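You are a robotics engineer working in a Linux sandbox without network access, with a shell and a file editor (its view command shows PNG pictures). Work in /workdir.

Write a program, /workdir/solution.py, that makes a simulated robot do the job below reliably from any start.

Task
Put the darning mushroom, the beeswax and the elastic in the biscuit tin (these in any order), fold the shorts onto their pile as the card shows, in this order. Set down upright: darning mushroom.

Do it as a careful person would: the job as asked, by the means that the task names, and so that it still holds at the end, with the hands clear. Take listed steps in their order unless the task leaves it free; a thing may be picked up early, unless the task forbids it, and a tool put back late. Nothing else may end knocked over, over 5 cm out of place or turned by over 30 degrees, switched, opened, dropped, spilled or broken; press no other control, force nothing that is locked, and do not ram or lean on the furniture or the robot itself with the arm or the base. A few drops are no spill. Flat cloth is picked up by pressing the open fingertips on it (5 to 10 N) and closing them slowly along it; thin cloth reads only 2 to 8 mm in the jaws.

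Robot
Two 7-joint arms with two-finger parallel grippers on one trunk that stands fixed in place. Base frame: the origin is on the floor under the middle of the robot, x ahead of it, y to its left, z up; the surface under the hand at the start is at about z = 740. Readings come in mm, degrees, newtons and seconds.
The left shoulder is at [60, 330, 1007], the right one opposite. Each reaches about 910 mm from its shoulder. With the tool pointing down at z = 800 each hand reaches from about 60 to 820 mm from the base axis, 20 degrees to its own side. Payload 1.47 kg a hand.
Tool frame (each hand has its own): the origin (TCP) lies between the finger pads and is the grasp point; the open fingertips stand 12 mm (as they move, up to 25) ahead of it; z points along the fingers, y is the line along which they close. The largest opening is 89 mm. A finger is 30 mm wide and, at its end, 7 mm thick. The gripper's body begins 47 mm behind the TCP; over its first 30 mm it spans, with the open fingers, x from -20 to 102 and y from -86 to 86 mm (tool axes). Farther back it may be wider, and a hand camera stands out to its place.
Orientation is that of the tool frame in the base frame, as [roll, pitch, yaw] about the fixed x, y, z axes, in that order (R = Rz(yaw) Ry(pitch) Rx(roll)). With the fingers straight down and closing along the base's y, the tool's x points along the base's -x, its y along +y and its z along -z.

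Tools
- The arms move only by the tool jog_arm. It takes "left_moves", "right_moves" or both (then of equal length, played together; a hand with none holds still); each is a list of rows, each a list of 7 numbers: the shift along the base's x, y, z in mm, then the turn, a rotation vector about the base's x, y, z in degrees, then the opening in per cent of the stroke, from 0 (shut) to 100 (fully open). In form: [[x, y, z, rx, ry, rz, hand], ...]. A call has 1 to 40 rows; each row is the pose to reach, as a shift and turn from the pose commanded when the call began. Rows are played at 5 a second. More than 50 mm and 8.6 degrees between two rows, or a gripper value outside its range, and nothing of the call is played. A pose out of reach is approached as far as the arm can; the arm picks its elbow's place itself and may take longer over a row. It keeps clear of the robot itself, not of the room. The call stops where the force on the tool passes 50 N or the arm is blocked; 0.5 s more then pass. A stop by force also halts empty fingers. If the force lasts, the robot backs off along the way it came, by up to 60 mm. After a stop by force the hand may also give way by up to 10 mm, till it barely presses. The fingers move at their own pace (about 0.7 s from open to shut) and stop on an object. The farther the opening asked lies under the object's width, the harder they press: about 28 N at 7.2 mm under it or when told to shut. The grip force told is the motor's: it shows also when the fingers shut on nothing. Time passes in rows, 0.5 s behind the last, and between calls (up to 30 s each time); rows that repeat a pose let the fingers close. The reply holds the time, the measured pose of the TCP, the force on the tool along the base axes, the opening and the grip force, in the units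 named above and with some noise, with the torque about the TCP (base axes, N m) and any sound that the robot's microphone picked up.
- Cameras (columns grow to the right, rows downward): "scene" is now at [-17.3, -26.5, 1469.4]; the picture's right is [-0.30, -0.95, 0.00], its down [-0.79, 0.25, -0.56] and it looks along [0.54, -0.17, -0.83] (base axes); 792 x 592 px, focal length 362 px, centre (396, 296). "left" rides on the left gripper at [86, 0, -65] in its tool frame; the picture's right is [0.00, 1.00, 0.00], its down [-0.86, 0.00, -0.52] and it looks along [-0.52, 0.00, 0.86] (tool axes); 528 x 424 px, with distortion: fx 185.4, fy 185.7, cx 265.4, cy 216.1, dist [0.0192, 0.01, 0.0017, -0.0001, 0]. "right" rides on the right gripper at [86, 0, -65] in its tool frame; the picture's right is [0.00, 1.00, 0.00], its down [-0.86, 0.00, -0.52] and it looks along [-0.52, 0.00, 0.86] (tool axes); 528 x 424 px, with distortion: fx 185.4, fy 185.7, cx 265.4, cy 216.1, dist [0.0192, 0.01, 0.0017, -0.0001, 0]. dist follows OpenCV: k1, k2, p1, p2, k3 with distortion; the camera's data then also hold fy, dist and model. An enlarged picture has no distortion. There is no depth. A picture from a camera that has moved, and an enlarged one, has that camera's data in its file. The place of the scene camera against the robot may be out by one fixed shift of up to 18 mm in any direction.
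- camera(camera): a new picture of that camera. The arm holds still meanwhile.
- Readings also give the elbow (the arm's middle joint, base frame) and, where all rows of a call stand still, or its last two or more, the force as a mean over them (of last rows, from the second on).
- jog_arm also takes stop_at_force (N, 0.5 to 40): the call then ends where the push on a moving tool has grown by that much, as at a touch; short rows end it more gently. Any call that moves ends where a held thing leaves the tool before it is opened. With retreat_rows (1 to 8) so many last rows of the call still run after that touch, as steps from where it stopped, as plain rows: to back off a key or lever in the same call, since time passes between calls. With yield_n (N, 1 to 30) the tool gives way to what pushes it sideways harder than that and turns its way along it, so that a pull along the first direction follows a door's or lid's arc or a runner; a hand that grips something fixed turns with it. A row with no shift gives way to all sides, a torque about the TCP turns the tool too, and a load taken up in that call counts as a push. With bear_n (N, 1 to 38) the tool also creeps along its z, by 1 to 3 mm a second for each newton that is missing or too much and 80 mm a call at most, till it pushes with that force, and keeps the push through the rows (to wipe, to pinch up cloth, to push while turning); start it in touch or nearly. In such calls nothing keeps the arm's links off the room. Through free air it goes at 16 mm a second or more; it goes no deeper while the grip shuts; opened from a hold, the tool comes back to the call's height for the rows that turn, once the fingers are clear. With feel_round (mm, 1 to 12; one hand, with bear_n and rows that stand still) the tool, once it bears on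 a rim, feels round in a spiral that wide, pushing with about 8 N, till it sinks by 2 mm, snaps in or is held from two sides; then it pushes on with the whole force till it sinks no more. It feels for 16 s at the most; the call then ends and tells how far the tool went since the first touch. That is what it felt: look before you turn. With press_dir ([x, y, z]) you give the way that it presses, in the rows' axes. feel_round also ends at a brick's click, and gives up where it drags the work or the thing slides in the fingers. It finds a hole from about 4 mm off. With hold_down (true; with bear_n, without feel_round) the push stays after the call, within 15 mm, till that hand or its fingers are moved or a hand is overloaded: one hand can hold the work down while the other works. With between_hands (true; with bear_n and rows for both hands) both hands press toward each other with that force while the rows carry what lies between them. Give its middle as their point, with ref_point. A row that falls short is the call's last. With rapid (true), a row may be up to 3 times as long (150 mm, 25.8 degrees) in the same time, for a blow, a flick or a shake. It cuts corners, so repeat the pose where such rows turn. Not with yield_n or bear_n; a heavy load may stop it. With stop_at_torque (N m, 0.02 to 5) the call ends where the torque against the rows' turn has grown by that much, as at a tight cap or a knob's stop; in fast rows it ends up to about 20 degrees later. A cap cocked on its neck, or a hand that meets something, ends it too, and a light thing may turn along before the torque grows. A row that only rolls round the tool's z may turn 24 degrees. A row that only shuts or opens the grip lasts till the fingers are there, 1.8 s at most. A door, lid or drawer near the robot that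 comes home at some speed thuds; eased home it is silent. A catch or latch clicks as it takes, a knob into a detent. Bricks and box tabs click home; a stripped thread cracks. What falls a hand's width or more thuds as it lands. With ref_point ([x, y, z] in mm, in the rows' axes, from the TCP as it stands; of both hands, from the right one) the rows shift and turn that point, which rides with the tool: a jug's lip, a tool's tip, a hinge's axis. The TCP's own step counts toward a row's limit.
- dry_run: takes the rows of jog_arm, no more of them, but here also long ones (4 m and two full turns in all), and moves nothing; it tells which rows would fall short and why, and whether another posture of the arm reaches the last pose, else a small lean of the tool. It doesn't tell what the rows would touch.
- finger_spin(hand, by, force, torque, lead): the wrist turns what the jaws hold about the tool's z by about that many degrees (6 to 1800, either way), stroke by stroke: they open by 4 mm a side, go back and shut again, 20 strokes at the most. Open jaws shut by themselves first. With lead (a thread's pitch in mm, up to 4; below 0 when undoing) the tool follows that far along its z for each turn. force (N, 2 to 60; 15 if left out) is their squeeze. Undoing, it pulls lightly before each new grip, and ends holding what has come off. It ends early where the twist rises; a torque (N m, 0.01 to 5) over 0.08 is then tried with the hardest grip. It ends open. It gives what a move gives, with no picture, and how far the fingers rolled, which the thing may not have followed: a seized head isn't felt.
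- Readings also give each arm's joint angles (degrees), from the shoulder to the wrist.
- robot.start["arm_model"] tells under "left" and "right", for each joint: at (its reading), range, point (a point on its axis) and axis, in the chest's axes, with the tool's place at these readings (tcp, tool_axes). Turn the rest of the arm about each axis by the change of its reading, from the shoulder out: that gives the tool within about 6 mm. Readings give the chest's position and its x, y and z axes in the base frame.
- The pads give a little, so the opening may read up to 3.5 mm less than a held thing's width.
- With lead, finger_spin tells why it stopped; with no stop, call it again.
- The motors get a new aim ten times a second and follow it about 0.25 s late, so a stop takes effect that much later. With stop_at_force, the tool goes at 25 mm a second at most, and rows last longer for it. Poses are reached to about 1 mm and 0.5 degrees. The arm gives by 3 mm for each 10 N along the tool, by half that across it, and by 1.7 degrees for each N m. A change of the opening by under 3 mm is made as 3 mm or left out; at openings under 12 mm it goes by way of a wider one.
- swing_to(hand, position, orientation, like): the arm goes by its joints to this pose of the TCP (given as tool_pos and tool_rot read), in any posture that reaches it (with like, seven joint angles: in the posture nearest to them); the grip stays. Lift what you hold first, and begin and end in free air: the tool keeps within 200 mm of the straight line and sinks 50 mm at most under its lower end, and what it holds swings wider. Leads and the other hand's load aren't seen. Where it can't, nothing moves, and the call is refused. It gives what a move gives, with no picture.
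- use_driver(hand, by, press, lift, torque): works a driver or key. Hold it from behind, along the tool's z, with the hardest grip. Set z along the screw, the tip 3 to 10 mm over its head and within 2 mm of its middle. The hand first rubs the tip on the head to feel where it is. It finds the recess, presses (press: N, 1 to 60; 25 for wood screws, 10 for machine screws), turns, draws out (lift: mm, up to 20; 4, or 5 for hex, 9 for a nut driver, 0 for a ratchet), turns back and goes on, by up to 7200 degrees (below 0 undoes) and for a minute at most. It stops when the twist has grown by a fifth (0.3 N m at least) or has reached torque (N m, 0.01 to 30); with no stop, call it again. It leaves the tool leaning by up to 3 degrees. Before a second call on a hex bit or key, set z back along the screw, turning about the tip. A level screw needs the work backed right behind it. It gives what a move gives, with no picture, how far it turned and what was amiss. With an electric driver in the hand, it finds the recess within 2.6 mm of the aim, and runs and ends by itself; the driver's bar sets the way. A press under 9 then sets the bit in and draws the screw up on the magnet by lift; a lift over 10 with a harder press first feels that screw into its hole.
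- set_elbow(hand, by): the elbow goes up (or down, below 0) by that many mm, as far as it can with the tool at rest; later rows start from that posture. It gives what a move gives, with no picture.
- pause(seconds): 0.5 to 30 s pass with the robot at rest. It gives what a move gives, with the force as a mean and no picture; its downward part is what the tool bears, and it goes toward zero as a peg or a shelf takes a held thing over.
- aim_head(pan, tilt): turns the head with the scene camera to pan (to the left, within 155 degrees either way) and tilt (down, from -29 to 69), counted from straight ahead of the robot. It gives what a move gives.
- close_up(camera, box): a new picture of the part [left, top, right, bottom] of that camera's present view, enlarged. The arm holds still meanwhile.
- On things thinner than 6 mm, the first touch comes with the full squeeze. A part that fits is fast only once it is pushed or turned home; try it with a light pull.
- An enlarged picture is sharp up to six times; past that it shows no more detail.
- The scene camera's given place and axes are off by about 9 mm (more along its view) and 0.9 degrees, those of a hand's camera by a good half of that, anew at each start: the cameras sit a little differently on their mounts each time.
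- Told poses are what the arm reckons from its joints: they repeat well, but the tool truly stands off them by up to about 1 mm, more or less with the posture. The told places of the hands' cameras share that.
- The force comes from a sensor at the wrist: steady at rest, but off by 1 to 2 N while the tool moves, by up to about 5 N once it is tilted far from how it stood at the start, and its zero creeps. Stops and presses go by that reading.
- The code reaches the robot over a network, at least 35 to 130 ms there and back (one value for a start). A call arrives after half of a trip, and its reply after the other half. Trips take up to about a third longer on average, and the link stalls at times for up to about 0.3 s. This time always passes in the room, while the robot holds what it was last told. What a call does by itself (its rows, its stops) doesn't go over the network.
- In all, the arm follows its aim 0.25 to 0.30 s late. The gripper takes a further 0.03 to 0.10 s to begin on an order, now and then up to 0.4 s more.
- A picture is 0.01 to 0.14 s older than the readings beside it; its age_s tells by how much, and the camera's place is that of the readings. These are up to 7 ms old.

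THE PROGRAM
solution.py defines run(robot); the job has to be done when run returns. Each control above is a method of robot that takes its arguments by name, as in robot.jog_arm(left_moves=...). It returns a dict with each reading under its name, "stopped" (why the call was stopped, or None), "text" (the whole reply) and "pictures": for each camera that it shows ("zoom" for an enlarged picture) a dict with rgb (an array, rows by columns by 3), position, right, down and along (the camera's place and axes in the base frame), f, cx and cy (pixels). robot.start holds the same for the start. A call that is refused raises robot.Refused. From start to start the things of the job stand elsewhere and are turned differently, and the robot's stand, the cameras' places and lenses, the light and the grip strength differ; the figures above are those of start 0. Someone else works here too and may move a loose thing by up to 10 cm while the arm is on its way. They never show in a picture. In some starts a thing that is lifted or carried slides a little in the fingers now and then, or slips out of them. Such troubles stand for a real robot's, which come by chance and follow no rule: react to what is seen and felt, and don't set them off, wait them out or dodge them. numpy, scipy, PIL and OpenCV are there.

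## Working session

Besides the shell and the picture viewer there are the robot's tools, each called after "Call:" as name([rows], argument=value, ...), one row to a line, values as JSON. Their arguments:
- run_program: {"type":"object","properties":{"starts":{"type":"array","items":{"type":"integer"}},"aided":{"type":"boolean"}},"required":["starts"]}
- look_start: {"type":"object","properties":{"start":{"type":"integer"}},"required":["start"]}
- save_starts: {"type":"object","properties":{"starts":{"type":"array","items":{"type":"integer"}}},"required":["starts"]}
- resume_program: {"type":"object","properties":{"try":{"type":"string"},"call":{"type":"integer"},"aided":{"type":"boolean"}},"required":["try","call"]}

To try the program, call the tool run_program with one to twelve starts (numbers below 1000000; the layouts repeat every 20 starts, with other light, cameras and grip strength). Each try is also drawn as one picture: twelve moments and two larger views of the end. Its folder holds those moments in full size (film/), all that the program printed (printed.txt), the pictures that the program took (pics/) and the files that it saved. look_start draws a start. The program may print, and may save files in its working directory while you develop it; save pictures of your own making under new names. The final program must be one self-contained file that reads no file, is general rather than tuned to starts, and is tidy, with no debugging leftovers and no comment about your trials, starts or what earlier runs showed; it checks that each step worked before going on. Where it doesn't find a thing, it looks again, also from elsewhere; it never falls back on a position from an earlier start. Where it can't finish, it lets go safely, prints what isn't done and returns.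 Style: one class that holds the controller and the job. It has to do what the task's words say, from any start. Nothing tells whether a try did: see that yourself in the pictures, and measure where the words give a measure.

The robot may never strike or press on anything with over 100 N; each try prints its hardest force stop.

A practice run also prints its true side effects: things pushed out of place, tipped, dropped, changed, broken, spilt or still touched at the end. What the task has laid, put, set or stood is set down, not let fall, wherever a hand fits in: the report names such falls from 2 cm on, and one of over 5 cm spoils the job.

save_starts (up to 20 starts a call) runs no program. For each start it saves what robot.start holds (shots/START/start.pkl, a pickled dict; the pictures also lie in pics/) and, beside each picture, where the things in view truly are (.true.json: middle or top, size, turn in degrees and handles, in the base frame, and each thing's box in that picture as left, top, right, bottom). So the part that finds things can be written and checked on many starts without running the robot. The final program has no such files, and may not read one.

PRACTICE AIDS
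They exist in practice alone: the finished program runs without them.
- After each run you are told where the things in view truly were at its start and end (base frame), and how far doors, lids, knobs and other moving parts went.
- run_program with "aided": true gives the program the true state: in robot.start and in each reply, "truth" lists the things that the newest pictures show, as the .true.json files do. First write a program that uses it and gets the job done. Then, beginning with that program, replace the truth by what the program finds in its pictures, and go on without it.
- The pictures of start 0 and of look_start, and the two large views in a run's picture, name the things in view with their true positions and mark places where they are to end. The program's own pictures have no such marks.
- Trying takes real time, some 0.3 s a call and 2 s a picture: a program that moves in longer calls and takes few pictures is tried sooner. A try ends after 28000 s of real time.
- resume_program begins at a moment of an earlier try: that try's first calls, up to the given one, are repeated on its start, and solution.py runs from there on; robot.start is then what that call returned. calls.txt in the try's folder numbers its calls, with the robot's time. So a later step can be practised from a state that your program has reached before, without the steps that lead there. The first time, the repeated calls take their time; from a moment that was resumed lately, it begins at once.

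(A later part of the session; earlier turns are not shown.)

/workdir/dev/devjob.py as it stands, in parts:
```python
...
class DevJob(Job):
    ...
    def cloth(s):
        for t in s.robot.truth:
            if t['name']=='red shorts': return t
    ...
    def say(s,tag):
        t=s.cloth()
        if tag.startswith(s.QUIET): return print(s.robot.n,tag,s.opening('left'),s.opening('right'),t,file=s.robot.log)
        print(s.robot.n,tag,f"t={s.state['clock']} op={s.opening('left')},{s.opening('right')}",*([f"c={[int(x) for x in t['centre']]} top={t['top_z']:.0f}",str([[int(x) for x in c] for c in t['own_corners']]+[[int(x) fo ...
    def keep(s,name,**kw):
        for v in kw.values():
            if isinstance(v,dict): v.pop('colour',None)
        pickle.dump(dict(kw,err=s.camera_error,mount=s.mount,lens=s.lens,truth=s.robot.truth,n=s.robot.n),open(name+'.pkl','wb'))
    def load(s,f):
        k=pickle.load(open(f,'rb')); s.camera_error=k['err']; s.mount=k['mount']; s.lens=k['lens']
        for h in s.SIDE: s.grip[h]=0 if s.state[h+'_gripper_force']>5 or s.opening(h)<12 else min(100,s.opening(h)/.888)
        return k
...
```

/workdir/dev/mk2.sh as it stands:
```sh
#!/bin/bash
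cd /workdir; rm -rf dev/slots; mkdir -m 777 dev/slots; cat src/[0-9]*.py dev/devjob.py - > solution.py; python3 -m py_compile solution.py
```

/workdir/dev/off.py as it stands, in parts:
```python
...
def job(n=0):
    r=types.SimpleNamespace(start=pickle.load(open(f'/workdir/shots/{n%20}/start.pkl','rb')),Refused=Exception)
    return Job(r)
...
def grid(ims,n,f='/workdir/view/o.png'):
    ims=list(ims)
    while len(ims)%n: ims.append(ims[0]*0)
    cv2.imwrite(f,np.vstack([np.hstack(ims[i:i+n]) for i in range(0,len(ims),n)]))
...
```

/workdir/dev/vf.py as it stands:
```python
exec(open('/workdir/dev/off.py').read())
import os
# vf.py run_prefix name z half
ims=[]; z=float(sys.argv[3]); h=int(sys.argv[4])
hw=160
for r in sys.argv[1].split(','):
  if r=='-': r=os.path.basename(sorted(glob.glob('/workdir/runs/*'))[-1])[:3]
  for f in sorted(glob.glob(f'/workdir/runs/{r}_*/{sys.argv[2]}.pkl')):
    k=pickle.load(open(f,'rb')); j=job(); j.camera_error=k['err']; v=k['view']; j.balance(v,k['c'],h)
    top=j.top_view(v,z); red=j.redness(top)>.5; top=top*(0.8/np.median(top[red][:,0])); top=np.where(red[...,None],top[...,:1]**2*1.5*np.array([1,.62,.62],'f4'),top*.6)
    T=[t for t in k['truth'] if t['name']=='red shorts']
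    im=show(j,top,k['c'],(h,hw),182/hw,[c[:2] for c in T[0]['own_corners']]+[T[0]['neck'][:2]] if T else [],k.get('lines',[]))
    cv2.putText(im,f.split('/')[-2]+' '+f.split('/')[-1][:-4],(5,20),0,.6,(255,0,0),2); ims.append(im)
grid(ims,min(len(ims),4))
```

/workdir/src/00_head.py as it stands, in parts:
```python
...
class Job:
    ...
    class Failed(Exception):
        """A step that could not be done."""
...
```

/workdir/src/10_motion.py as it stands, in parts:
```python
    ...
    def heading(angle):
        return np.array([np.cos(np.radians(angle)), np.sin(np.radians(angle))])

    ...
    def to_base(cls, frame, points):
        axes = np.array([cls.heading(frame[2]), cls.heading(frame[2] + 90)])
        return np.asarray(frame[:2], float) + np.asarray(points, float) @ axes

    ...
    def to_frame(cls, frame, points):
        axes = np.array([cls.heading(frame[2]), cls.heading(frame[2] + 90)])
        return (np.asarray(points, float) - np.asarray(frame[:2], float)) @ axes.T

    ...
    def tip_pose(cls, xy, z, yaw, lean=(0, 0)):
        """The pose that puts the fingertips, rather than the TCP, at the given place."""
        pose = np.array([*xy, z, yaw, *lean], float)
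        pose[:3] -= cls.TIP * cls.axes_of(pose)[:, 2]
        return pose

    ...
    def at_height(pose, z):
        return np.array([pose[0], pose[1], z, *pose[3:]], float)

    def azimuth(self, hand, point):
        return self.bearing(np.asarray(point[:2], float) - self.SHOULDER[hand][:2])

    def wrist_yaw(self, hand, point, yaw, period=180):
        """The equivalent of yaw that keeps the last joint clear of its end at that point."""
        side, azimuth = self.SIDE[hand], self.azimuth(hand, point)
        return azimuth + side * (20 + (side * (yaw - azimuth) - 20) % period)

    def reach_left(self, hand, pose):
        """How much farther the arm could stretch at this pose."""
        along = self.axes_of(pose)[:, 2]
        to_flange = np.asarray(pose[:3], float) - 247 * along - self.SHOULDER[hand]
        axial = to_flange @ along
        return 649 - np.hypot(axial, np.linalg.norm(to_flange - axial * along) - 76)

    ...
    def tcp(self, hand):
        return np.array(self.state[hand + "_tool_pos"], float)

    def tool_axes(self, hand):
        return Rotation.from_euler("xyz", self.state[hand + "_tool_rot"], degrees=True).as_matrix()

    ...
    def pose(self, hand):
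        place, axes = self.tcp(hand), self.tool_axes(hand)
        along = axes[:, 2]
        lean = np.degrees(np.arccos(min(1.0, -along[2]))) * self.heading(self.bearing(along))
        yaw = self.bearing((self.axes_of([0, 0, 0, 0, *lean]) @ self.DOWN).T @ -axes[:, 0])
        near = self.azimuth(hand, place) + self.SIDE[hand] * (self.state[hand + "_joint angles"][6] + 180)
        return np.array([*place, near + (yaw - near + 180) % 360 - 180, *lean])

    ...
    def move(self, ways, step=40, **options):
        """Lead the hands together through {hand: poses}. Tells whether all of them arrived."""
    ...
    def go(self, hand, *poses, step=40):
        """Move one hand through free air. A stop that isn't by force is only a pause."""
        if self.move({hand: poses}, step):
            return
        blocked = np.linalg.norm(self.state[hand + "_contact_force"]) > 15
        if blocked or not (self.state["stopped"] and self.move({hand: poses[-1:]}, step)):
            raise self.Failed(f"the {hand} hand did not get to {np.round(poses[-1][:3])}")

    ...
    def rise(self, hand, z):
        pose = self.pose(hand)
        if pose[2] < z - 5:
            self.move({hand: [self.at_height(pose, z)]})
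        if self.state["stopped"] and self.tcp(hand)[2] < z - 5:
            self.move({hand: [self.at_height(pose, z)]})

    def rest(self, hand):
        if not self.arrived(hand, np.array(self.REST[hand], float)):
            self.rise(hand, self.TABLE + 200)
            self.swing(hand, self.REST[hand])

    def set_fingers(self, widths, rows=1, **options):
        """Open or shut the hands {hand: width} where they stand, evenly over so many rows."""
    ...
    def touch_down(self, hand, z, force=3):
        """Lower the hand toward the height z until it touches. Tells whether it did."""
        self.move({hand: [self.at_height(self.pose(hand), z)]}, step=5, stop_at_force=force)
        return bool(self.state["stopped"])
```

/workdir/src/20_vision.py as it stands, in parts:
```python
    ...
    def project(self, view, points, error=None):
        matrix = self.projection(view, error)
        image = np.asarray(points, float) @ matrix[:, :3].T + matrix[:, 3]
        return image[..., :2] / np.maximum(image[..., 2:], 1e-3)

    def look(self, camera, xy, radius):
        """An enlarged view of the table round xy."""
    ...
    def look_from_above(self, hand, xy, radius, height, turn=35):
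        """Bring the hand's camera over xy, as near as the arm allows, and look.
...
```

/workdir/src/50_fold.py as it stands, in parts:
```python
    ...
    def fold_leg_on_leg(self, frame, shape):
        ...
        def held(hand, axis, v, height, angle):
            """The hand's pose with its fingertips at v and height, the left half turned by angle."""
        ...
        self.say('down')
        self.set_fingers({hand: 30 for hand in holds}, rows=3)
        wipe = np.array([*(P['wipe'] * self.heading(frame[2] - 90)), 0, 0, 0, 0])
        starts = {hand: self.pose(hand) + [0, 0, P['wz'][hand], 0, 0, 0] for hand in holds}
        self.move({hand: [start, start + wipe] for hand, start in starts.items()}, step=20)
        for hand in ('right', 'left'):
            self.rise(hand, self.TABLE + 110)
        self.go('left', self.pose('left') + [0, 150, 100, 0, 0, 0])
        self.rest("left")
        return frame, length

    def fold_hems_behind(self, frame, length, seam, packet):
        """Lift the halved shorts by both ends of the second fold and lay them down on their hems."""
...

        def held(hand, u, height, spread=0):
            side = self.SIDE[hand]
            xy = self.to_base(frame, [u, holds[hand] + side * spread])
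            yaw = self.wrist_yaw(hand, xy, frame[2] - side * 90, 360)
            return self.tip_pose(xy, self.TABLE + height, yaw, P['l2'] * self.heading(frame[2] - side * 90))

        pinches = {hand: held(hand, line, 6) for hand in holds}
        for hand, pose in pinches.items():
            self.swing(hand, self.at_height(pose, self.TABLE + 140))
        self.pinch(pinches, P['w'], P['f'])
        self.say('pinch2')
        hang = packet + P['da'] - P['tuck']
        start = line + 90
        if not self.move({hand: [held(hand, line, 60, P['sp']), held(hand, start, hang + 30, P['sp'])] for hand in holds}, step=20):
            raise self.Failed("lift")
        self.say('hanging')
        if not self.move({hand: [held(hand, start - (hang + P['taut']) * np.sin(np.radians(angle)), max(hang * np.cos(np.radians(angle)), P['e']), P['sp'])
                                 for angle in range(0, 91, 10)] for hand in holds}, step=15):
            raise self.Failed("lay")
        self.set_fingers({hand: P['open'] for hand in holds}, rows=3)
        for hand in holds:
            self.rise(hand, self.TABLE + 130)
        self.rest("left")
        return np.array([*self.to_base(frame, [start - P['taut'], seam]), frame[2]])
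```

Call:
run_program(starts=[13,33,53], aided=true)

```text
start 13: the program ran to its end; ended at 128 s after 56 calls; force stops 0; side effects: none; picture: runs/022_start13/film.png
truly, at the start (base frame, mm): darning mushroom middle [368.0, 395.0, 768.0], turned 82.0 degrees; biscuit tin top [595.0, 255.0, 744.0], turned -90.0 degrees; beeswax middle [451.0, 305.0, 750.0], turned 122.0 degrees; elastic middle [339.0, 233.0, 753.0], turned 135.0 degrees; red shorts middle [559.0, -130.0, 743.0], its own corners (two of the hem, then the upper outer ends) [[378.0, 110.0, 748.0], [378.0, -370.0, 748.0], [742.0, -278.0, 748.0], [741.0, 15.0, 752.0]], the middle of its top edge [742.0, -130.0, 742.0], 100% lying open; biscuit tin middle [595.0, 255.0, 757.0], turned -90.0 degrees
truly, at the end (base frame, mm): darning mushroom middle [368.0, 395.0, 768.0], turned 82.0 degrees; biscuit tin top [595.0, 255.0, 744.0], turned -90.0 degrees; beeswax middle [451.0, 305.0, 750.0], turned 122.0 degrees; elastic middle [339.0, 233.0, 753.0], turned 135.0 degrees; red shorts middle [467.0, -143.0, 753.0], its own corners (two of the hem, then the upper outer ends) [[453.0, -259.0, 741.0], [536.0, -250.0, 744.0], [585.0, -184.0, 743.0], [592.0, -181.0, 760.0]], the middle of its top edge [590.0, -44.0, 752.0], 32% lying open; folded red shorts middle [606.0, -533.0, 763.0], turned -114.0 degrees; biscuit tin middle [595.0, 255.0, 757.0], turned -90.0 degrees
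VARIANT {}
39 fold1 t=81.0 op=30.4,30.4 c=[549, -144, 746] top=769 [[369,-266,755],[359,-265,742],[726,-185,744],[727,-181,762],[731,-45,754]]
362 frame [ 3.657e+02 -3.750e+01 -1.000e-01] 0.89 seam -10.0 ext [   1. -238.] [367.  -9.]
46 pinch2 t=101.7 op=8.4,9.7 c=[549, -145, 747] top=781 [[396,-263,760],[384,-268,743],[706,-185,744],[706,-182,762],[707,-46,759]]
47 hanging t=104.7 op=7.6,9.2 c=[624, -143, 864] top=965 [[578,-247,806],[631,-256,780],[635,-181,759],[674,-183,772],[669,-52,765]]
56 f2 ext [-223. -225.] [-3.  4.] top 794.0 [[-143,-211,741],[-60,-202,744],[-11,-136,743],[-4,-133,760],[-6,3,752]]

start 33: the program ran to its end; ended at 132 s after 56 calls; force stops 0; side effects: none; picture: runs/022_start33/film.png
truly, at the start (base frame, mm): darning mushroom middle [368.0, 395.0, 768.0], turned 82.0 degrees; biscuit tin top [595.0, 255.0, 744.0], turned -90.0 degrees; beeswax middle [451.0, 305.0, 750.0], turned 122.0 degrees; elastic middle [339.0, 233.0, 753.0], turned 135.0 degrees; red shorts middle [559.0, -130.0, 743.0], its own corners (two of the hem, then the upper outer ends) [[378.0, 110.0, 748.0], [378.0, -370.0, 748.0], [742.0, -278.0, 748.0], [741.0, 14.0, 752.0]], the middle of its top edge [742.0, -130.0, 742.0], 100% lying open; biscuit tin middle [595.0, 255.0, 757.0], turned -90.0 degrees
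truly, at the end (base frame, mm): darning mushroom middle [368.0, 395.0, 768.0], turned 82.0 degrees; biscuit tin top [595.0, 255.0, 744.0], turned -90.0 degrees; beeswax middle [451.0, 305.0, 750.0], turned 122.0 degrees; elastic middle [339.0, 233.0, 753.0], turned 135.0 degrees; red shorts middle [451.0, -142.0, 754.0], its own corners (two of the hem, then the upper outer ends) [[426.0, -265.0, 747.0], [516.0, -259.0, 743.0], [567.0, -187.0, 743.0], [569.0, -182.0, 767.0]], the middle of its top edge [576.0, -47.0, 754.0], 32% lying open; biscuit tin middle [595.0, 255.0, 757.0], turned -90.0 degrees
VARIANT {'e': 26, 'taut': 45}
39 fold1 t=80.6 op=29.9,30.4 c=[541, -145, 746] top=769 [[360,-264,754],[350,-265,742],[717,-192,744],[718,-183,764],[726,-49,751]]
362 frame [361.9 -30.5  -1.3] 0.88 seam -11.0 ext [   2. -238.] [367.  -9.]
46 pinch2 t=105.1 op=8.3,8.8 c=[541, -148, 747] top=775 [[388,-270,758],[374,-272,743],[699,-197,745],[700,-187,766],[710,-57,760]]
47 hanging t=108.1 op=5.2,8.3 c=[610, -145, 859] top=961 [[552,-257,812],[612,-257,774],[616,-182,750],[651,-187,765],[653,-57,756]]
56 f2 ext [-214. -230.] [7. 4.] top 787.0 [[-139,-221,747],[-49,-213,743],[0,-140,743],[1,-135,767],[5,0,754]]

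start 53: the program ran to its end; ended at 133 s after 57 calls; force stops 0; side effects: none; picture: runs/022_start53/film.png
truly, at the start (base frame, mm): darning mushroom middle [368.0, 395.0, 768.0], turned 82.0 degrees; biscuit tin top [595.0, 255.0, 744.0], turned -90.0 degrees; beeswax middle [451.0, 305.0, 750.0], turned 122.0 degrees; elastic middle [339.0, 233.0, 753.0], turned 135.0 degrees; red shorts middle [559.0, -130.0, 743.0], its own corners (two of the hem, then the upper outer ends) [[378.0, 110.0, 748.0], [378.0, -370.0, 748.0], [742.0, -278.0, 748.0], [741.0, 14.0, 752.0]], the middle of its top edge [742.0, -130.0, 742.0], 100% lying open; biscuit tin middle [595.0, 255.0, 757.0], turned -90.0 degrees
truly, at the end (base frame, mm): darning mushroom middle [368.0, 395.0, 768.0], turned 82.0 degrees; biscuit tin top [595.0, 255.0, 744.0], turned -90.0 degrees; beeswax middle [451.0, 305.0, 750.0], turned 122.0 degrees; elastic middle [339.0, 233.0, 753.0], turned 135.0 degrees; red shorts middle [473.0, -122.0, 751.0], its own corners (two of the hem, then the upper outer ends) [[488.0, -256.0, 741.0], [582.0, -190.0, 741.0], [591.0, -133.0, 744.0], [582.0, -179.0, 761.0]], the middle of its top edge [587.0, -42.0, 763.0], 35% lying open; biscuit tin middle [595.0, 255.0, 757.0], turned -90.0 degrees; folded red shorts middle [606.0, -533.0, 763.0], turned -114.0 degrees
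VARIANT {'w': 50, 'sp': 5}
REFUSED swing_to it found no way there; nothing moved
39 fold1 t=81.3 op=29.9,29.6 c=[543, -142, 746] top=769 [[360,-260,756],[353,-262,742],[720,-185,744],[719,-182,763],[727,-47,755]]
364 frame [362.4 -29.1  -1.5] 0.9 seam -10.0 ext [   2. -242.] [369.  -8.]
46 pinch2 t=107.1 op=8.4,9.3 c=[542, -141, 746] top=775 [[375,-256,757],[365,-255,742],[705,-185,745],[704,-182,764],[709,-48,761]]
47 hanging t=110.2 op=8.1,5.5 c=[611, -135, 857] top=960 [[561,-250,799],[595,-230,754],[624,-152,745],[650,-184,766],[664,-53,760]]
56 f2 ext [-219. -225.] [-1. 43.] top 781.0 [[-97,-214,741],[-5,-145,741],[2,-88,744],[-5,-134,761],[-4,2,763]]
```

```bash
cd /workdir && python3 dev/vf.py - f2 755 160; for r in runs/022*; do grep " l \[" $r/log.txt | grep -E "^(23|28|30|32) " | sed 's/F\[[^]]*\]//g; s/rt=[0-9]*//; s/ r \[.*//' | cut -c1-130; done | head -8
```

```text
23 jog_arm 38.0  {} l [408.9, 102.6, 788.3]  o44.7 g0.1 [-85, -18, 120, 139, 28, 34, -167] e[96, 210, 1277]
28 jog_arm 55.2  {} l [395.6, 32.6, 989.8]  o2.3 g25.7 [-83, 27, 117, 133, 11, 47, -153] e[119, 436, 1278]
30 jog_arm 61.0  {} l [390.9, -219.5, 777.1]  o2.3 g25.4 [30, 41, 28, 106, -8, 17, -123] e[244, 193, 1195]
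32 jog_arm 70.0  {} l [389.4, -264.4, 787.9]  o30.4 g0.1 [36, 45, 26, 95, -8, 22, -120] e[241, 168, 1178]
23 jog_arm 40.7  {} l [407.0, 104.1, 787.8]  o44.7 g0.1 [-85, -17, 120, 139, 27, 34, -167] e[96, 211, 1278]
28 jog_arm 57.8  {} l [395.8, 32.0, 990.6]  o2.3 g27.6 [-82, 28, 116, 133, 10, 47, -151] e[123, 440, 1276]
30 jog_arm 64.3  {} l [383.5, -218.3, 778.0]  o2.3 g28.1 [30, 40, 28, 107, -8, 17, -122] e[242, 193, 1197]
32 jog_arm 69.5  {} l [382.0, -263.2, 788.0]  o29.9 g0.1 [36, 44, 26, 96, -8, 22, -119] e[239, 169, 1182]
```

View /workdir/view/o.png

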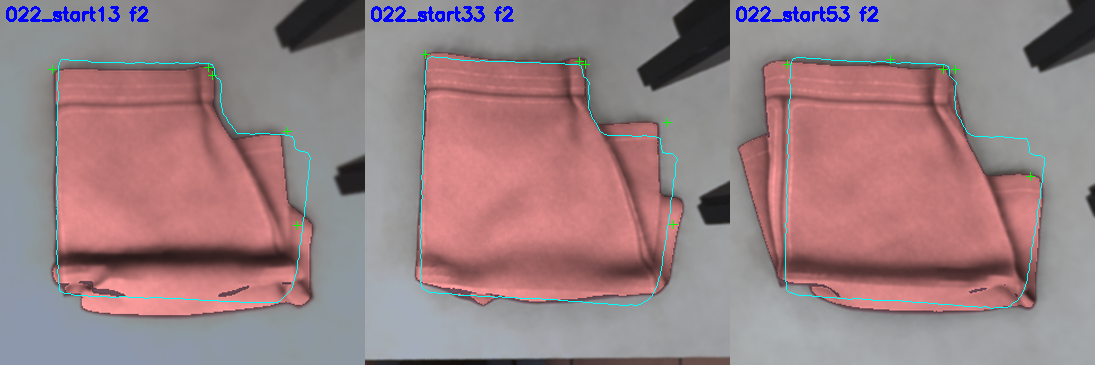

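```bash
cd /workdir && cat >> dev/devjob.py <<'E'
def stereo(j,pile,name,ps=None):
    c=j.to_base(pile,[-105,-110]); V=[j.look_from_above('right',c,165,330,90)]; p=j.pose('right')
    a=p[3]
    for d in ((-30,65),(-30,-65)):
        q=p.copy(); q[:2]=j.to_base([*p[:2],a],d)
        while j.reach_left('right',q)<15: q[:2]-=10*j.heading(j.azimuth('right',q))
        j.go('right',q); V.append(j.look('right',c,165))
    t=j.cloth(); print(j.robot.n,name,*(['top',t['top_z'],str([[*j.to_frame(pile,p[:2]).astype(int).tolist(),int(p[2])] for p in t['own_corners']+[t['neck']]]).replace(' ','')] if t else []))
    for v in V: v.pop('colour')
    j.keep(name,views=V,c=c,pile=pile,ps=ps)
E
cat > /tmp/r.py <<'E'
def main(j):
    k=j.load('/workdir/runs/020_start53/f2.pkl'); pile=k['pile']; ps=k['ps']
    stereo(j,pile,'s0',ps)
    j.grip['right']=70
    for z in (795,788):
        P=[j.tip_pose(j.to_base(pile,[u,-145]),h,pile[2]) for u,h in((-190,860),(-190,z),(-90,z),(-90,860))]
        for p in P: p[3]=j.wrist_yaw('right',P[0],pile[2])
        j.go('right',*P[:2],step=20); print(j.state['right_contact_force']); j.go('right',*P[2:],step=10)
        stereo(j,pile,f's{z}',ps)
E
dev/mk2.sh < /tmp/r.py
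cat > dev/hs.py <<'E'
exec(open('/workdir/dev/off.py').read())
import os,time
def sweep(j,V,pile,zs=np.arange(736,830,2.)):
    U,W=np.meshgrid(np.arange(35,-245,-.5),np.arange(30,-250,-.5),indexing='ij'); xy=j.to_base(pile,np.stack([U,W],-1)); S=[]
    G=[np.log(np.asarray(v['rgb'],'f4').sum(2)+10) for v in V]; G=[cv2.GaussianBlur(g,(0,0),.9)-cv2.GaussianBlur(g,(0,0),5) for g in G]
    G=[g/np.sqrt(cv2.GaussianBlur(g*g,(0,0),6)+1e-6) for g in G]
    for z in zs:
        I=[cv2.remap(g,j.project(v,np.dstack([xy,np.full(U.shape,z)])).astype('f4'),None,cv2.INTER_LINEAR) for g,v in zip(G,V)]
        S.append(cv2.GaussianBlur(I[0]*I[1]+I[0]*I[2]+I[1]*I[2],(0,0),7)/3)
    S=np.array(S); Z=zs[S.argmax(0)]
    rgb=cv2.remap(np.asarray(V[0]['rgb']),j.project(V[0],np.dstack([xy,cv2.medianBlur(Z.astype('f4'),5)*0+785])).astype('f4'),None,cv2.INTER_LINEAR)
    return Z,S.max(0),rgb
if __name__=='__main__':
  top=[];bot=[]
  for r in sys.argv[1].split(','):
    if r=='-': r=os.path.basename(sorted(glob.glob('/workdir/runs/*'))[-1])[:3]
    for f in sorted(glob.glob(f'/workdir/runs/{r}_*/{sys.argv[2]}.pkl')):
        k=pickle.load(open(f,'rb')); j=job(); j.camera_error=k['err']; Z,S,rgb=sweep(j,k['views'],k['pile'])
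        im=cv2.applyColorMap(np.clip((Z-765)*255/56,0,255).astype('u1'),cv2.COLORMAP_TURBO); im[S<.12]=0
        g=rgb[...,0].astype('f4'); g=np.clip((g/np.median(g[200:400,100:350]))**2*140,0,255); red=rgb[...,0]>1.3*rgb[...,1]; g=np.where(red[...,None],g[...,None]*[.7,.7,1.1],60).clip(0,255).astype('u1')
        z=Z[(S>.15)&(Z>779)]; tag=f.split('/')[-2][4:]+' '+f.split('/')[-1][:-4]
        if len(z): print(tag,'pct10,50,90,99',np.percentile(z,[10,50,90,99]),'q',np.median(S).round(2))
        for a,L in((g,top),(im,bot)):
            cv2.polylines(a,[np.array([(2*(30-v),2*(35-u)) for u,v in k['ps'][::4]]).astype('i4')],True,(255,255,255),1)
            T=[t for t in k['truth'] if t['name']=='red shorts']
            for p in (T[0]['own_corners']+[T[0]['neck']] if T else []):
                u,v=j.to_frame(k['pile'],p[:2]); cv2.drawMarker(a,(int(2*(30-v)),int(2*(35-u))),(0,255,0),cv2.MARKER_CROSS,13,2)
            a=cv2.resize(a,(290,290),interpolation=cv2.INTER_AREA); cv2.putText(a,tag,(5,14),0,.5,(0,255,255),1); L.append(a)
  grid(top+bot,len(top))
E
```

```text
(no output)
```

Call:
resume_program(try="020_start53", call=52, aided=true)

```text
start 53: the program ran to its end; ended at 144 s after 24 calls; force stops 0; side effects: none; picture: runs/023_start53/film.png
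truly, at the start (base frame, mm): darning mushroom middle [368.0, 395.0, 768.0], turned 82.0 degrees; biscuit tin top [595.0, 255.0, 744.0], turned -90.0 degrees; beeswax middle [451.0, 305.0, 750.0], turned 122.0 degrees; elastic middle [339.0, 233.0, 753.0], turned 135.0 degrees; red shorts middle [559.0, -130.0, 743.0], its own corners (two of the hem, then the upper outer ends) [[378.0, 110.0, 748.0], [378.0, -370.0, 748.0], [742.0, -278.0, 748.0], [741.0, 14.0, 752.0]], the middle of its top edge [742.0, -130.0, 742.0], 100% lying open; biscuit tin middle [595.0, 255.0, 757.0], turned -90.0 degrees
truly, at the end (base frame, mm): darning mushroom middle [368.0, 395.0, 768.0], turned 82.0 degrees; biscuit tin top [595.0, 255.0, 744.0], turned -90.0 degrees; beeswax middle [451.0, 305.0, 750.0], turned 122.0 degrees; elastic middle [339.0, 233.0, 753.0], turned 135.0 degrees; red shorts middle [634.0, -529.0, 783.0], its own corners (two of the hem, then the upper outer ends) [[627.0, -587.0, 772.0], [694.0, -612.0, 744.0], [735.0, -578.0, 756.0], [754.0, -568.0, 766.0]], the middle of its top edge [753.0, -439.0, 763.0], 29% lying open; folded red shorts middle [606.0, -533.0, 763.0], turned -114.0 degrees; folded red shorts middle [599.0, -520.0, 747.0], turned -117.0 degrees; biscuit tin middle [595.0, 255.0, 757.0], turned -90.0 degrees
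6 s0 top 814.0 [[-75,-160,772],[-34,-188,769],[-11,-143,775],[-13,-138,792],[-7,-2,783]]
[0.0, -0.1, 0.4]
15 s795 top 809.0 [[-71,-160,772],[-17,-183,760],[1,-134,774],[11,-122,784],[-9,9,778]]
[0.0, -0.4, 0.8]
24 s788 top 813.0 [[-66,-158,772],[4,-155,744],[28,-107,756],[41,-90,766],[-10,27,763]]
```

```bash
cd /workdir && time python3 dev/hs.py - 's*'
```

```text
start53 s0 pct10,50,90,99 [786. 796. 812. 828.] q 0.44
start53 s788 pct10,50,90,99 [784. 794. 810. 828.] q 0.44
start53 s795 pct10,50,90,99 [784. 796. 808. 828.] q 0.46
real	0m10.080s
user	0m8.763s
sys	0m2.053s
```

View /workdir/view/o.png

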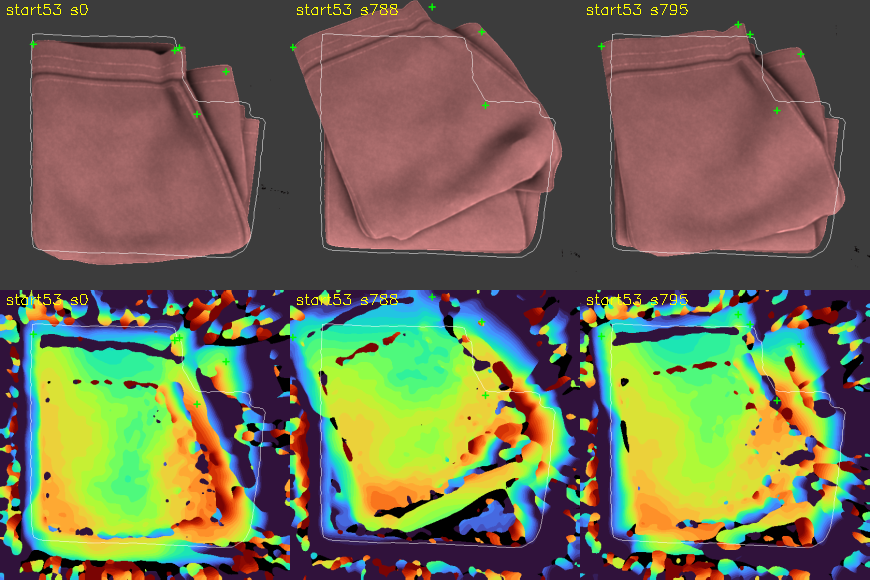

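```bash
cd /workdir && python3 - <<'E'
p='src/50_fold.py'; s=open(p).read()
s=s.replace("def held(hand, u, height, spread=0):","def held(hand, u, height, spread=0, lean=0):").replace("P['l2'] * self.heading(frame[2] - side * 90))","P['l2'] * self.heading(frame[2] - side * 90) + lean * self.heading(frame[2]))")
s=s.replace("start = line + 90","start = line + 130")
a=s.index("        if not self.move({hand: [held(hand, start - (hang"); b=s.index('        self.rest("left")\n        return np.array([*self.to_base(frame, [start')
s=s[:a]+'''        if not self.move({hand: [held(hand, start - (hang + 20) * np.sin(np.radians(angle)), max(hang * np.cos(np.radians(angle)), P['e']), P['sp'], P['lean2'] * min(1, angle / 60))
                                 for angle in range(0, 91, 10)] + [held(hand, start - hang - P['taut'], P['e'], P['sp'], P['lean2'])] for hand in holds}, step=15):
            raise self.Failed("lay")
        self.set_fingers({hand: P['open'] for hand in holds}, rows=3)
        backs = {hand: self.pose(hand) + np.append(-45 * self.tool_axes(hand)[:, 2], [0, 0, 0]) for hand in holds}
        self.move({hand: [back, back + [0, 0, 70, 0, 0, 0]] for hand, back in backs.items()}, step=20)
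'''+s[b:]
open(p,'w').write(s)
E
cat > /tmp/r.py <<'E'
def main(j):
    k=j.load('/workdir/runs/022_start13/f1.pkl'); j.P=dict(j.P,taut=70,e=24,open=25)
    f=j.fold_hems_behind(k['frame'],k['length'],k['seam'],208)
    stereo(j,f,'s',k['ps'])
E
dev/mk2.sh < /tmp/r.py; sed -i 's/np.clip((Z-765)/np.clip((Z-765+dz)/; s/z=Z\[(S>.15)&(Z>779)\]/z=(Z+dz)[(S>.15)\&(Z+dz>779)\&(Z+dz<825)\&cv2.erode((red*1).astype("u1"),np.ones((25,25))).astype(bool)]/; s/Z,S,rgb=sweep(j,k\[.views.\],k\[.pile.\])/dz=31*(k["c"][1]>-400); Z,S,rgb=sweep(j,k["views"],k["pile"],z0=785-dz)/; s/zs=np.arange(736,830,2.))/zs=np.arange(736,830,2.),z0=785)/; s/\*0+785/*0+z0/' dev/hs.py
```

```text
(no output)
```

Call:
resume_program(try="022_start13", call=39, aided=true)

```text
start 13: the program ran to its end; ended at 137 s after 20 calls; force stops 0; side effects: none; picture: runs/024_start13/film.png
truly, at the start (base frame, mm): darning mushroom middle [368.0, 395.0, 768.0], turned 82.0 degrees; biscuit tin top [595.0, 255.0, 744.0], turned -90.0 degrees; beeswax middle [451.0, 305.0, 750.0], turned 122.0 degrees; elastic middle [339.0, 233.0, 753.0], turned 135.0 degrees; red shorts middle [559.0, -130.0, 743.0], its own corners (two of the hem, then the upper outer ends) [[378.0, 110.0, 748.0], [378.0, -370.0, 748.0], [742.0, -278.0, 748.0], [741.0, 15.0, 752.0]], the middle of its top edge [742.0, -130.0, 742.0], 100% lying open; biscuit tin middle [595.0, 255.0, 757.0], turned -90.0 degrees
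truly, at the end (base frame, mm): darning mushroom middle [368.0, 395.0, 768.0], turned 82.0 degrees; biscuit tin top [595.0, 255.0, 744.0], turned -90.0 degrees; beeswax middle [451.0, 305.0, 750.0], turned 122.0 degrees; elastic middle [339.0, 233.0, 753.0], turned 135.0 degrees; red shorts middle [482.0, -140.0, 753.0], its own corners (two of the hem, then the upper outer ends) [[525.0, -250.0, 741.0], [574.0, -243.0, 745.0], [598.0, -173.0, 743.0], [592.0, -180.0, 763.0]], the middle of its top edge [594.0, -43.0, 759.0], 32% lying open; folded red shorts middle [606.0, -533.0, 763.0], turned -114.0 degrees; biscuit tin middle [595.0, 255.0, 757.0], turned -90.0 degrees; folded red shorts middle [599.0, -519.0, 747.0], turned -117.0 degrees
7 pinch2 t=102.9 op=8.4,8.8 c=[550, -146, 747] top=780 [[396,-261,761],[382,-266,743],[709,-188,744],[708,-184,763],[713,-49,759]]
8 hanging t=106.2 op=7.1,8.4 c=[659, -143, 864] top=965 [[610,-248,808],[663,-249,775],[674,-181,757],[706,-185,770],[705,-56,762]]
20 s top 786.0 [[-64,-202,741],[-15,-195,745],[8,-125,743],[2,-132,763],[3,4,759]]
```

```bash
cd /workdir && python3 dev/hs.py - 's*'
```

```text
start13 s pct10,50,90,99 [783. 791. 809. 819.] q 0.43
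```

View /workdir/view/o.png

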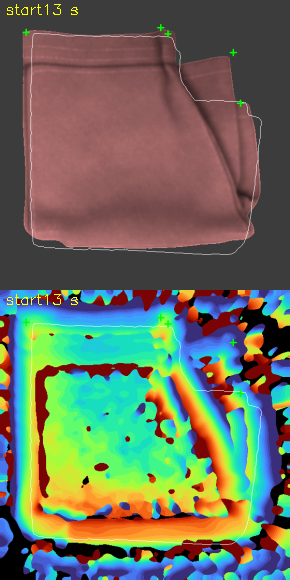

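```bash
cd /workdir && cat > /tmp/r.py <<'E'
def main(j):
    k=j.load('/workdir/runs/024_start13/s.pkl'); pile=k['pile']; ps=k['ps']
    for name,f,u,vs,w in (('s1',4,-182,(-35,-105,-175),40),('s2',25,-192,(-35,-105,-175),40),('s3',25,-205,(-20,-90,-160),40)):
      j.grip['right']=w/.888
      for v in vs:
        p=j.tip_pose(j.to_base(pile,[u,v]),790,pile[2]); p[3]=j.wrist_yaw('right',p,pile[2])
        j.go('right',j.at_height(p,835),p)
        j.touch_down('right',755,3); z=j.tcp('right')[2]
        if f>5: j.set_fingers({'right':w},rows=10,bear_n=f,press_dir=[0,0,-1])
        z2=j.tcp('right')[2]; j.rise('right',835); print(f,v,z,z2,j.cloth()['top_z'])
      stereo(j,pile,name,ps)
E
dev/mk2.sh < /tmp/r.py
```

```text
(no output)
```

Call:
resume_program(try="024_start13", call=59, aided=true)

```text
start 13: the program ran to its end; ended at 245 s after 62 calls; force stops 0; side effects: none; picture: runs/025_start13/film.png
truly, at the start (base frame, mm): darning mushroom middle [368.0, 395.0, 768.0], turned 82.0 degrees; biscuit tin top [595.0, 255.0, 744.0], turned -90.0 degrees; beeswax middle [451.0, 305.0, 750.0], turned 122.0 degrees; elastic middle [339.0, 233.0, 753.0], turned 135.0 degrees; red shorts middle [559.0, -130.0, 743.0], its own corners (two of the hem, then the upper outer ends) [[378.0, 110.0, 748.0], [378.0, -370.0, 748.0], [742.0, -278.0, 748.0], [741.0, 15.0, 752.0]], the middle of its top edge [742.0, -130.0, 742.0], 100% lying open; biscuit tin middle [595.0, 255.0, 757.0], turned -90.0 degrees
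truly, at the end (base frame, mm): darning mushroom middle [368.0, 395.0, 768.0], turned 82.0 degrees; biscuit tin top [595.0, 255.0, 744.0], turned -90.0 degrees; beeswax middle [451.0, 305.0, 750.0], turned 122.0 degrees; elastic middle [339.0, 233.0, 753.0], turned 135.0 degrees; red shorts middle [481.0, -133.0, 751.0], its own corners (two of the hem, then the upper outer ends) [[515.0, -247.0, 741.0], [565.0, -242.0, 744.0], [593.0, -175.0, 743.0], [585.0, -184.0, 764.0]], the middle of its top edge [599.0, -47.0, 760.0], 32% lying open; biscuit tin middle [595.0, 255.0, 757.0], turned -90.0 degrees; folded red shorts middle [606.0, -533.0, 763.0], turned -114.0 degrees; folded red shorts middle [599.0, -519.0, 747.0], turned -117.0 degrees
4 -35 780.3 780.3 783.0
4 -105 780.7 780.7 779.0
4 -175 775.3 775.3 773.0
17 s1 top 773.0 [[-64,-202,741],[-15,-195,745],[8,-126,743],[3,-133,762],[5,4,759]]
25 -35 776.9 770.4 772.0
25 -105 776.9 769.6 771.0
25 -175 773.5 765.3 771.0
40 s2 top 771.0 [[-64,-204,741],[-14,-195,744],[10,-126,743],[3,-136,762],[6,1,760]]
25 -20 772.8 760.6 771.0
25 -90 774.0 766.0 770.0
25 -160 770.8 766.5 770.0
62 s3 top 770.0 [[-74,-199,741],[-24,-194,744],[3,-127,743],[-4,-136,764],[8,0,760]]
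```

```bash
cd /workdir && python3 dev/hs.py 024,- 's*'
```

```text
start13 s pct10,50,90,99 [783. 791. 809. 819.] q 0.43
start13 s1 pct10,50,90,99 [783. 791. 801. 819.] q 0.42
start13 s2 pct10,50,90,99 [783. 791. 801. 819.] q 0.44
start13 s3 pct10,50,90,99 [783. 789. 801. 819.] q 0.44
```

View /workdir/view/o.png

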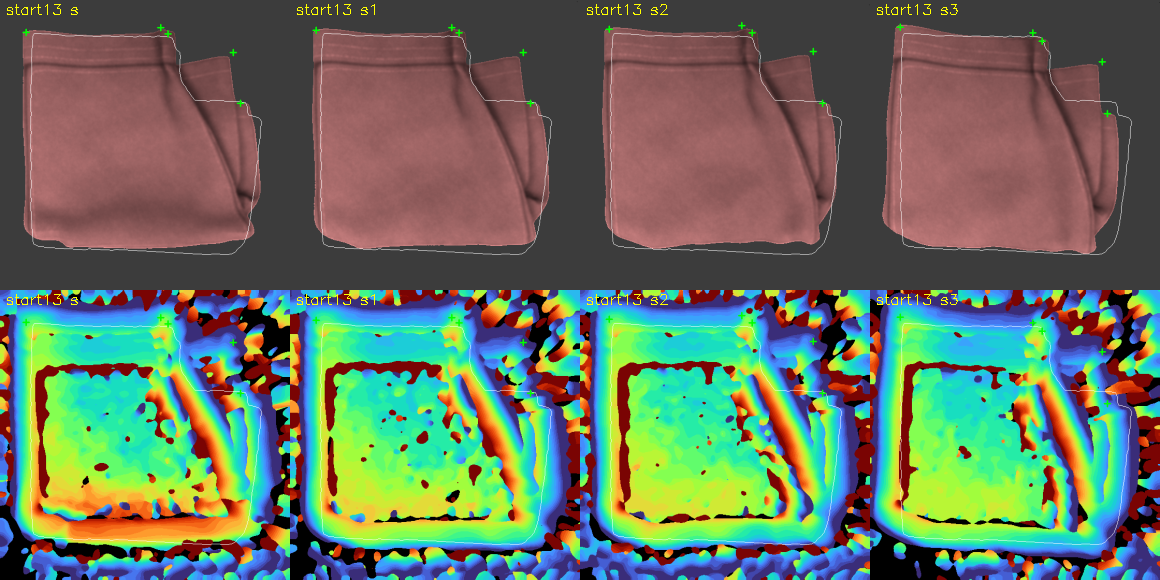

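```bash
cd /workdir && ls && ls src dev runs | head -150 && wc -l src/*
```

```text
__pycache__
dev
pics
runs
shots
solution.py
src
start0
view
dev:
devjob.py
f1.py
hs.py
lib.py
mk.sh
mk2.sh
mont.py
off.py
old_55.py
old_55s.py
ortho.py
ov.py
pick.py
r_f1.py
r_f2.py
r_sv.py
slots
t_cal.py
v12.sh
vf.py

runs:
002_start0
003_start1
004_start13
005_start13
006_start13
007_start13
008_start13
008_start17
008_start7
009_start7
010_start13
011_start0
011_start112
011_start210
011_start22
011_start43
011_start7
012_start13
012_start17
012_start7
012_start8
013_start13
013_start17
013_start7
013_start8
014_start17
015_start17
016_start17
016_start37
016_start57
016_start77
017_start106
017_start128
017_start149
017_start171
017_start192
017_start21
017_start214
017_start237
017_start258
017_start43
017_start64
017_start85
018_start13
018_start33
018_start53
018_start73
019_start33
020_start13
020_start33
020_start53
020_start73
021_start13
021_start33
021_start53
021_start73
022_start13
022_start33
022_start53
023_start53
024_start13
025_start13

src:
00_head.py
10_motion.py
20_vision.py
25_calib.py
30_survey.py
50_fold.py
55_pile.py
x_survey.py
   45 src/00_head.py
  161 src/10_motion.py
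  100 src/20_vision.py
   66 src/25_calib.py
   24 src/30_survey.py
  132 src/50_fold.py
   70 src/55_pile.py
   24 src/x_survey.py
  622 total
```

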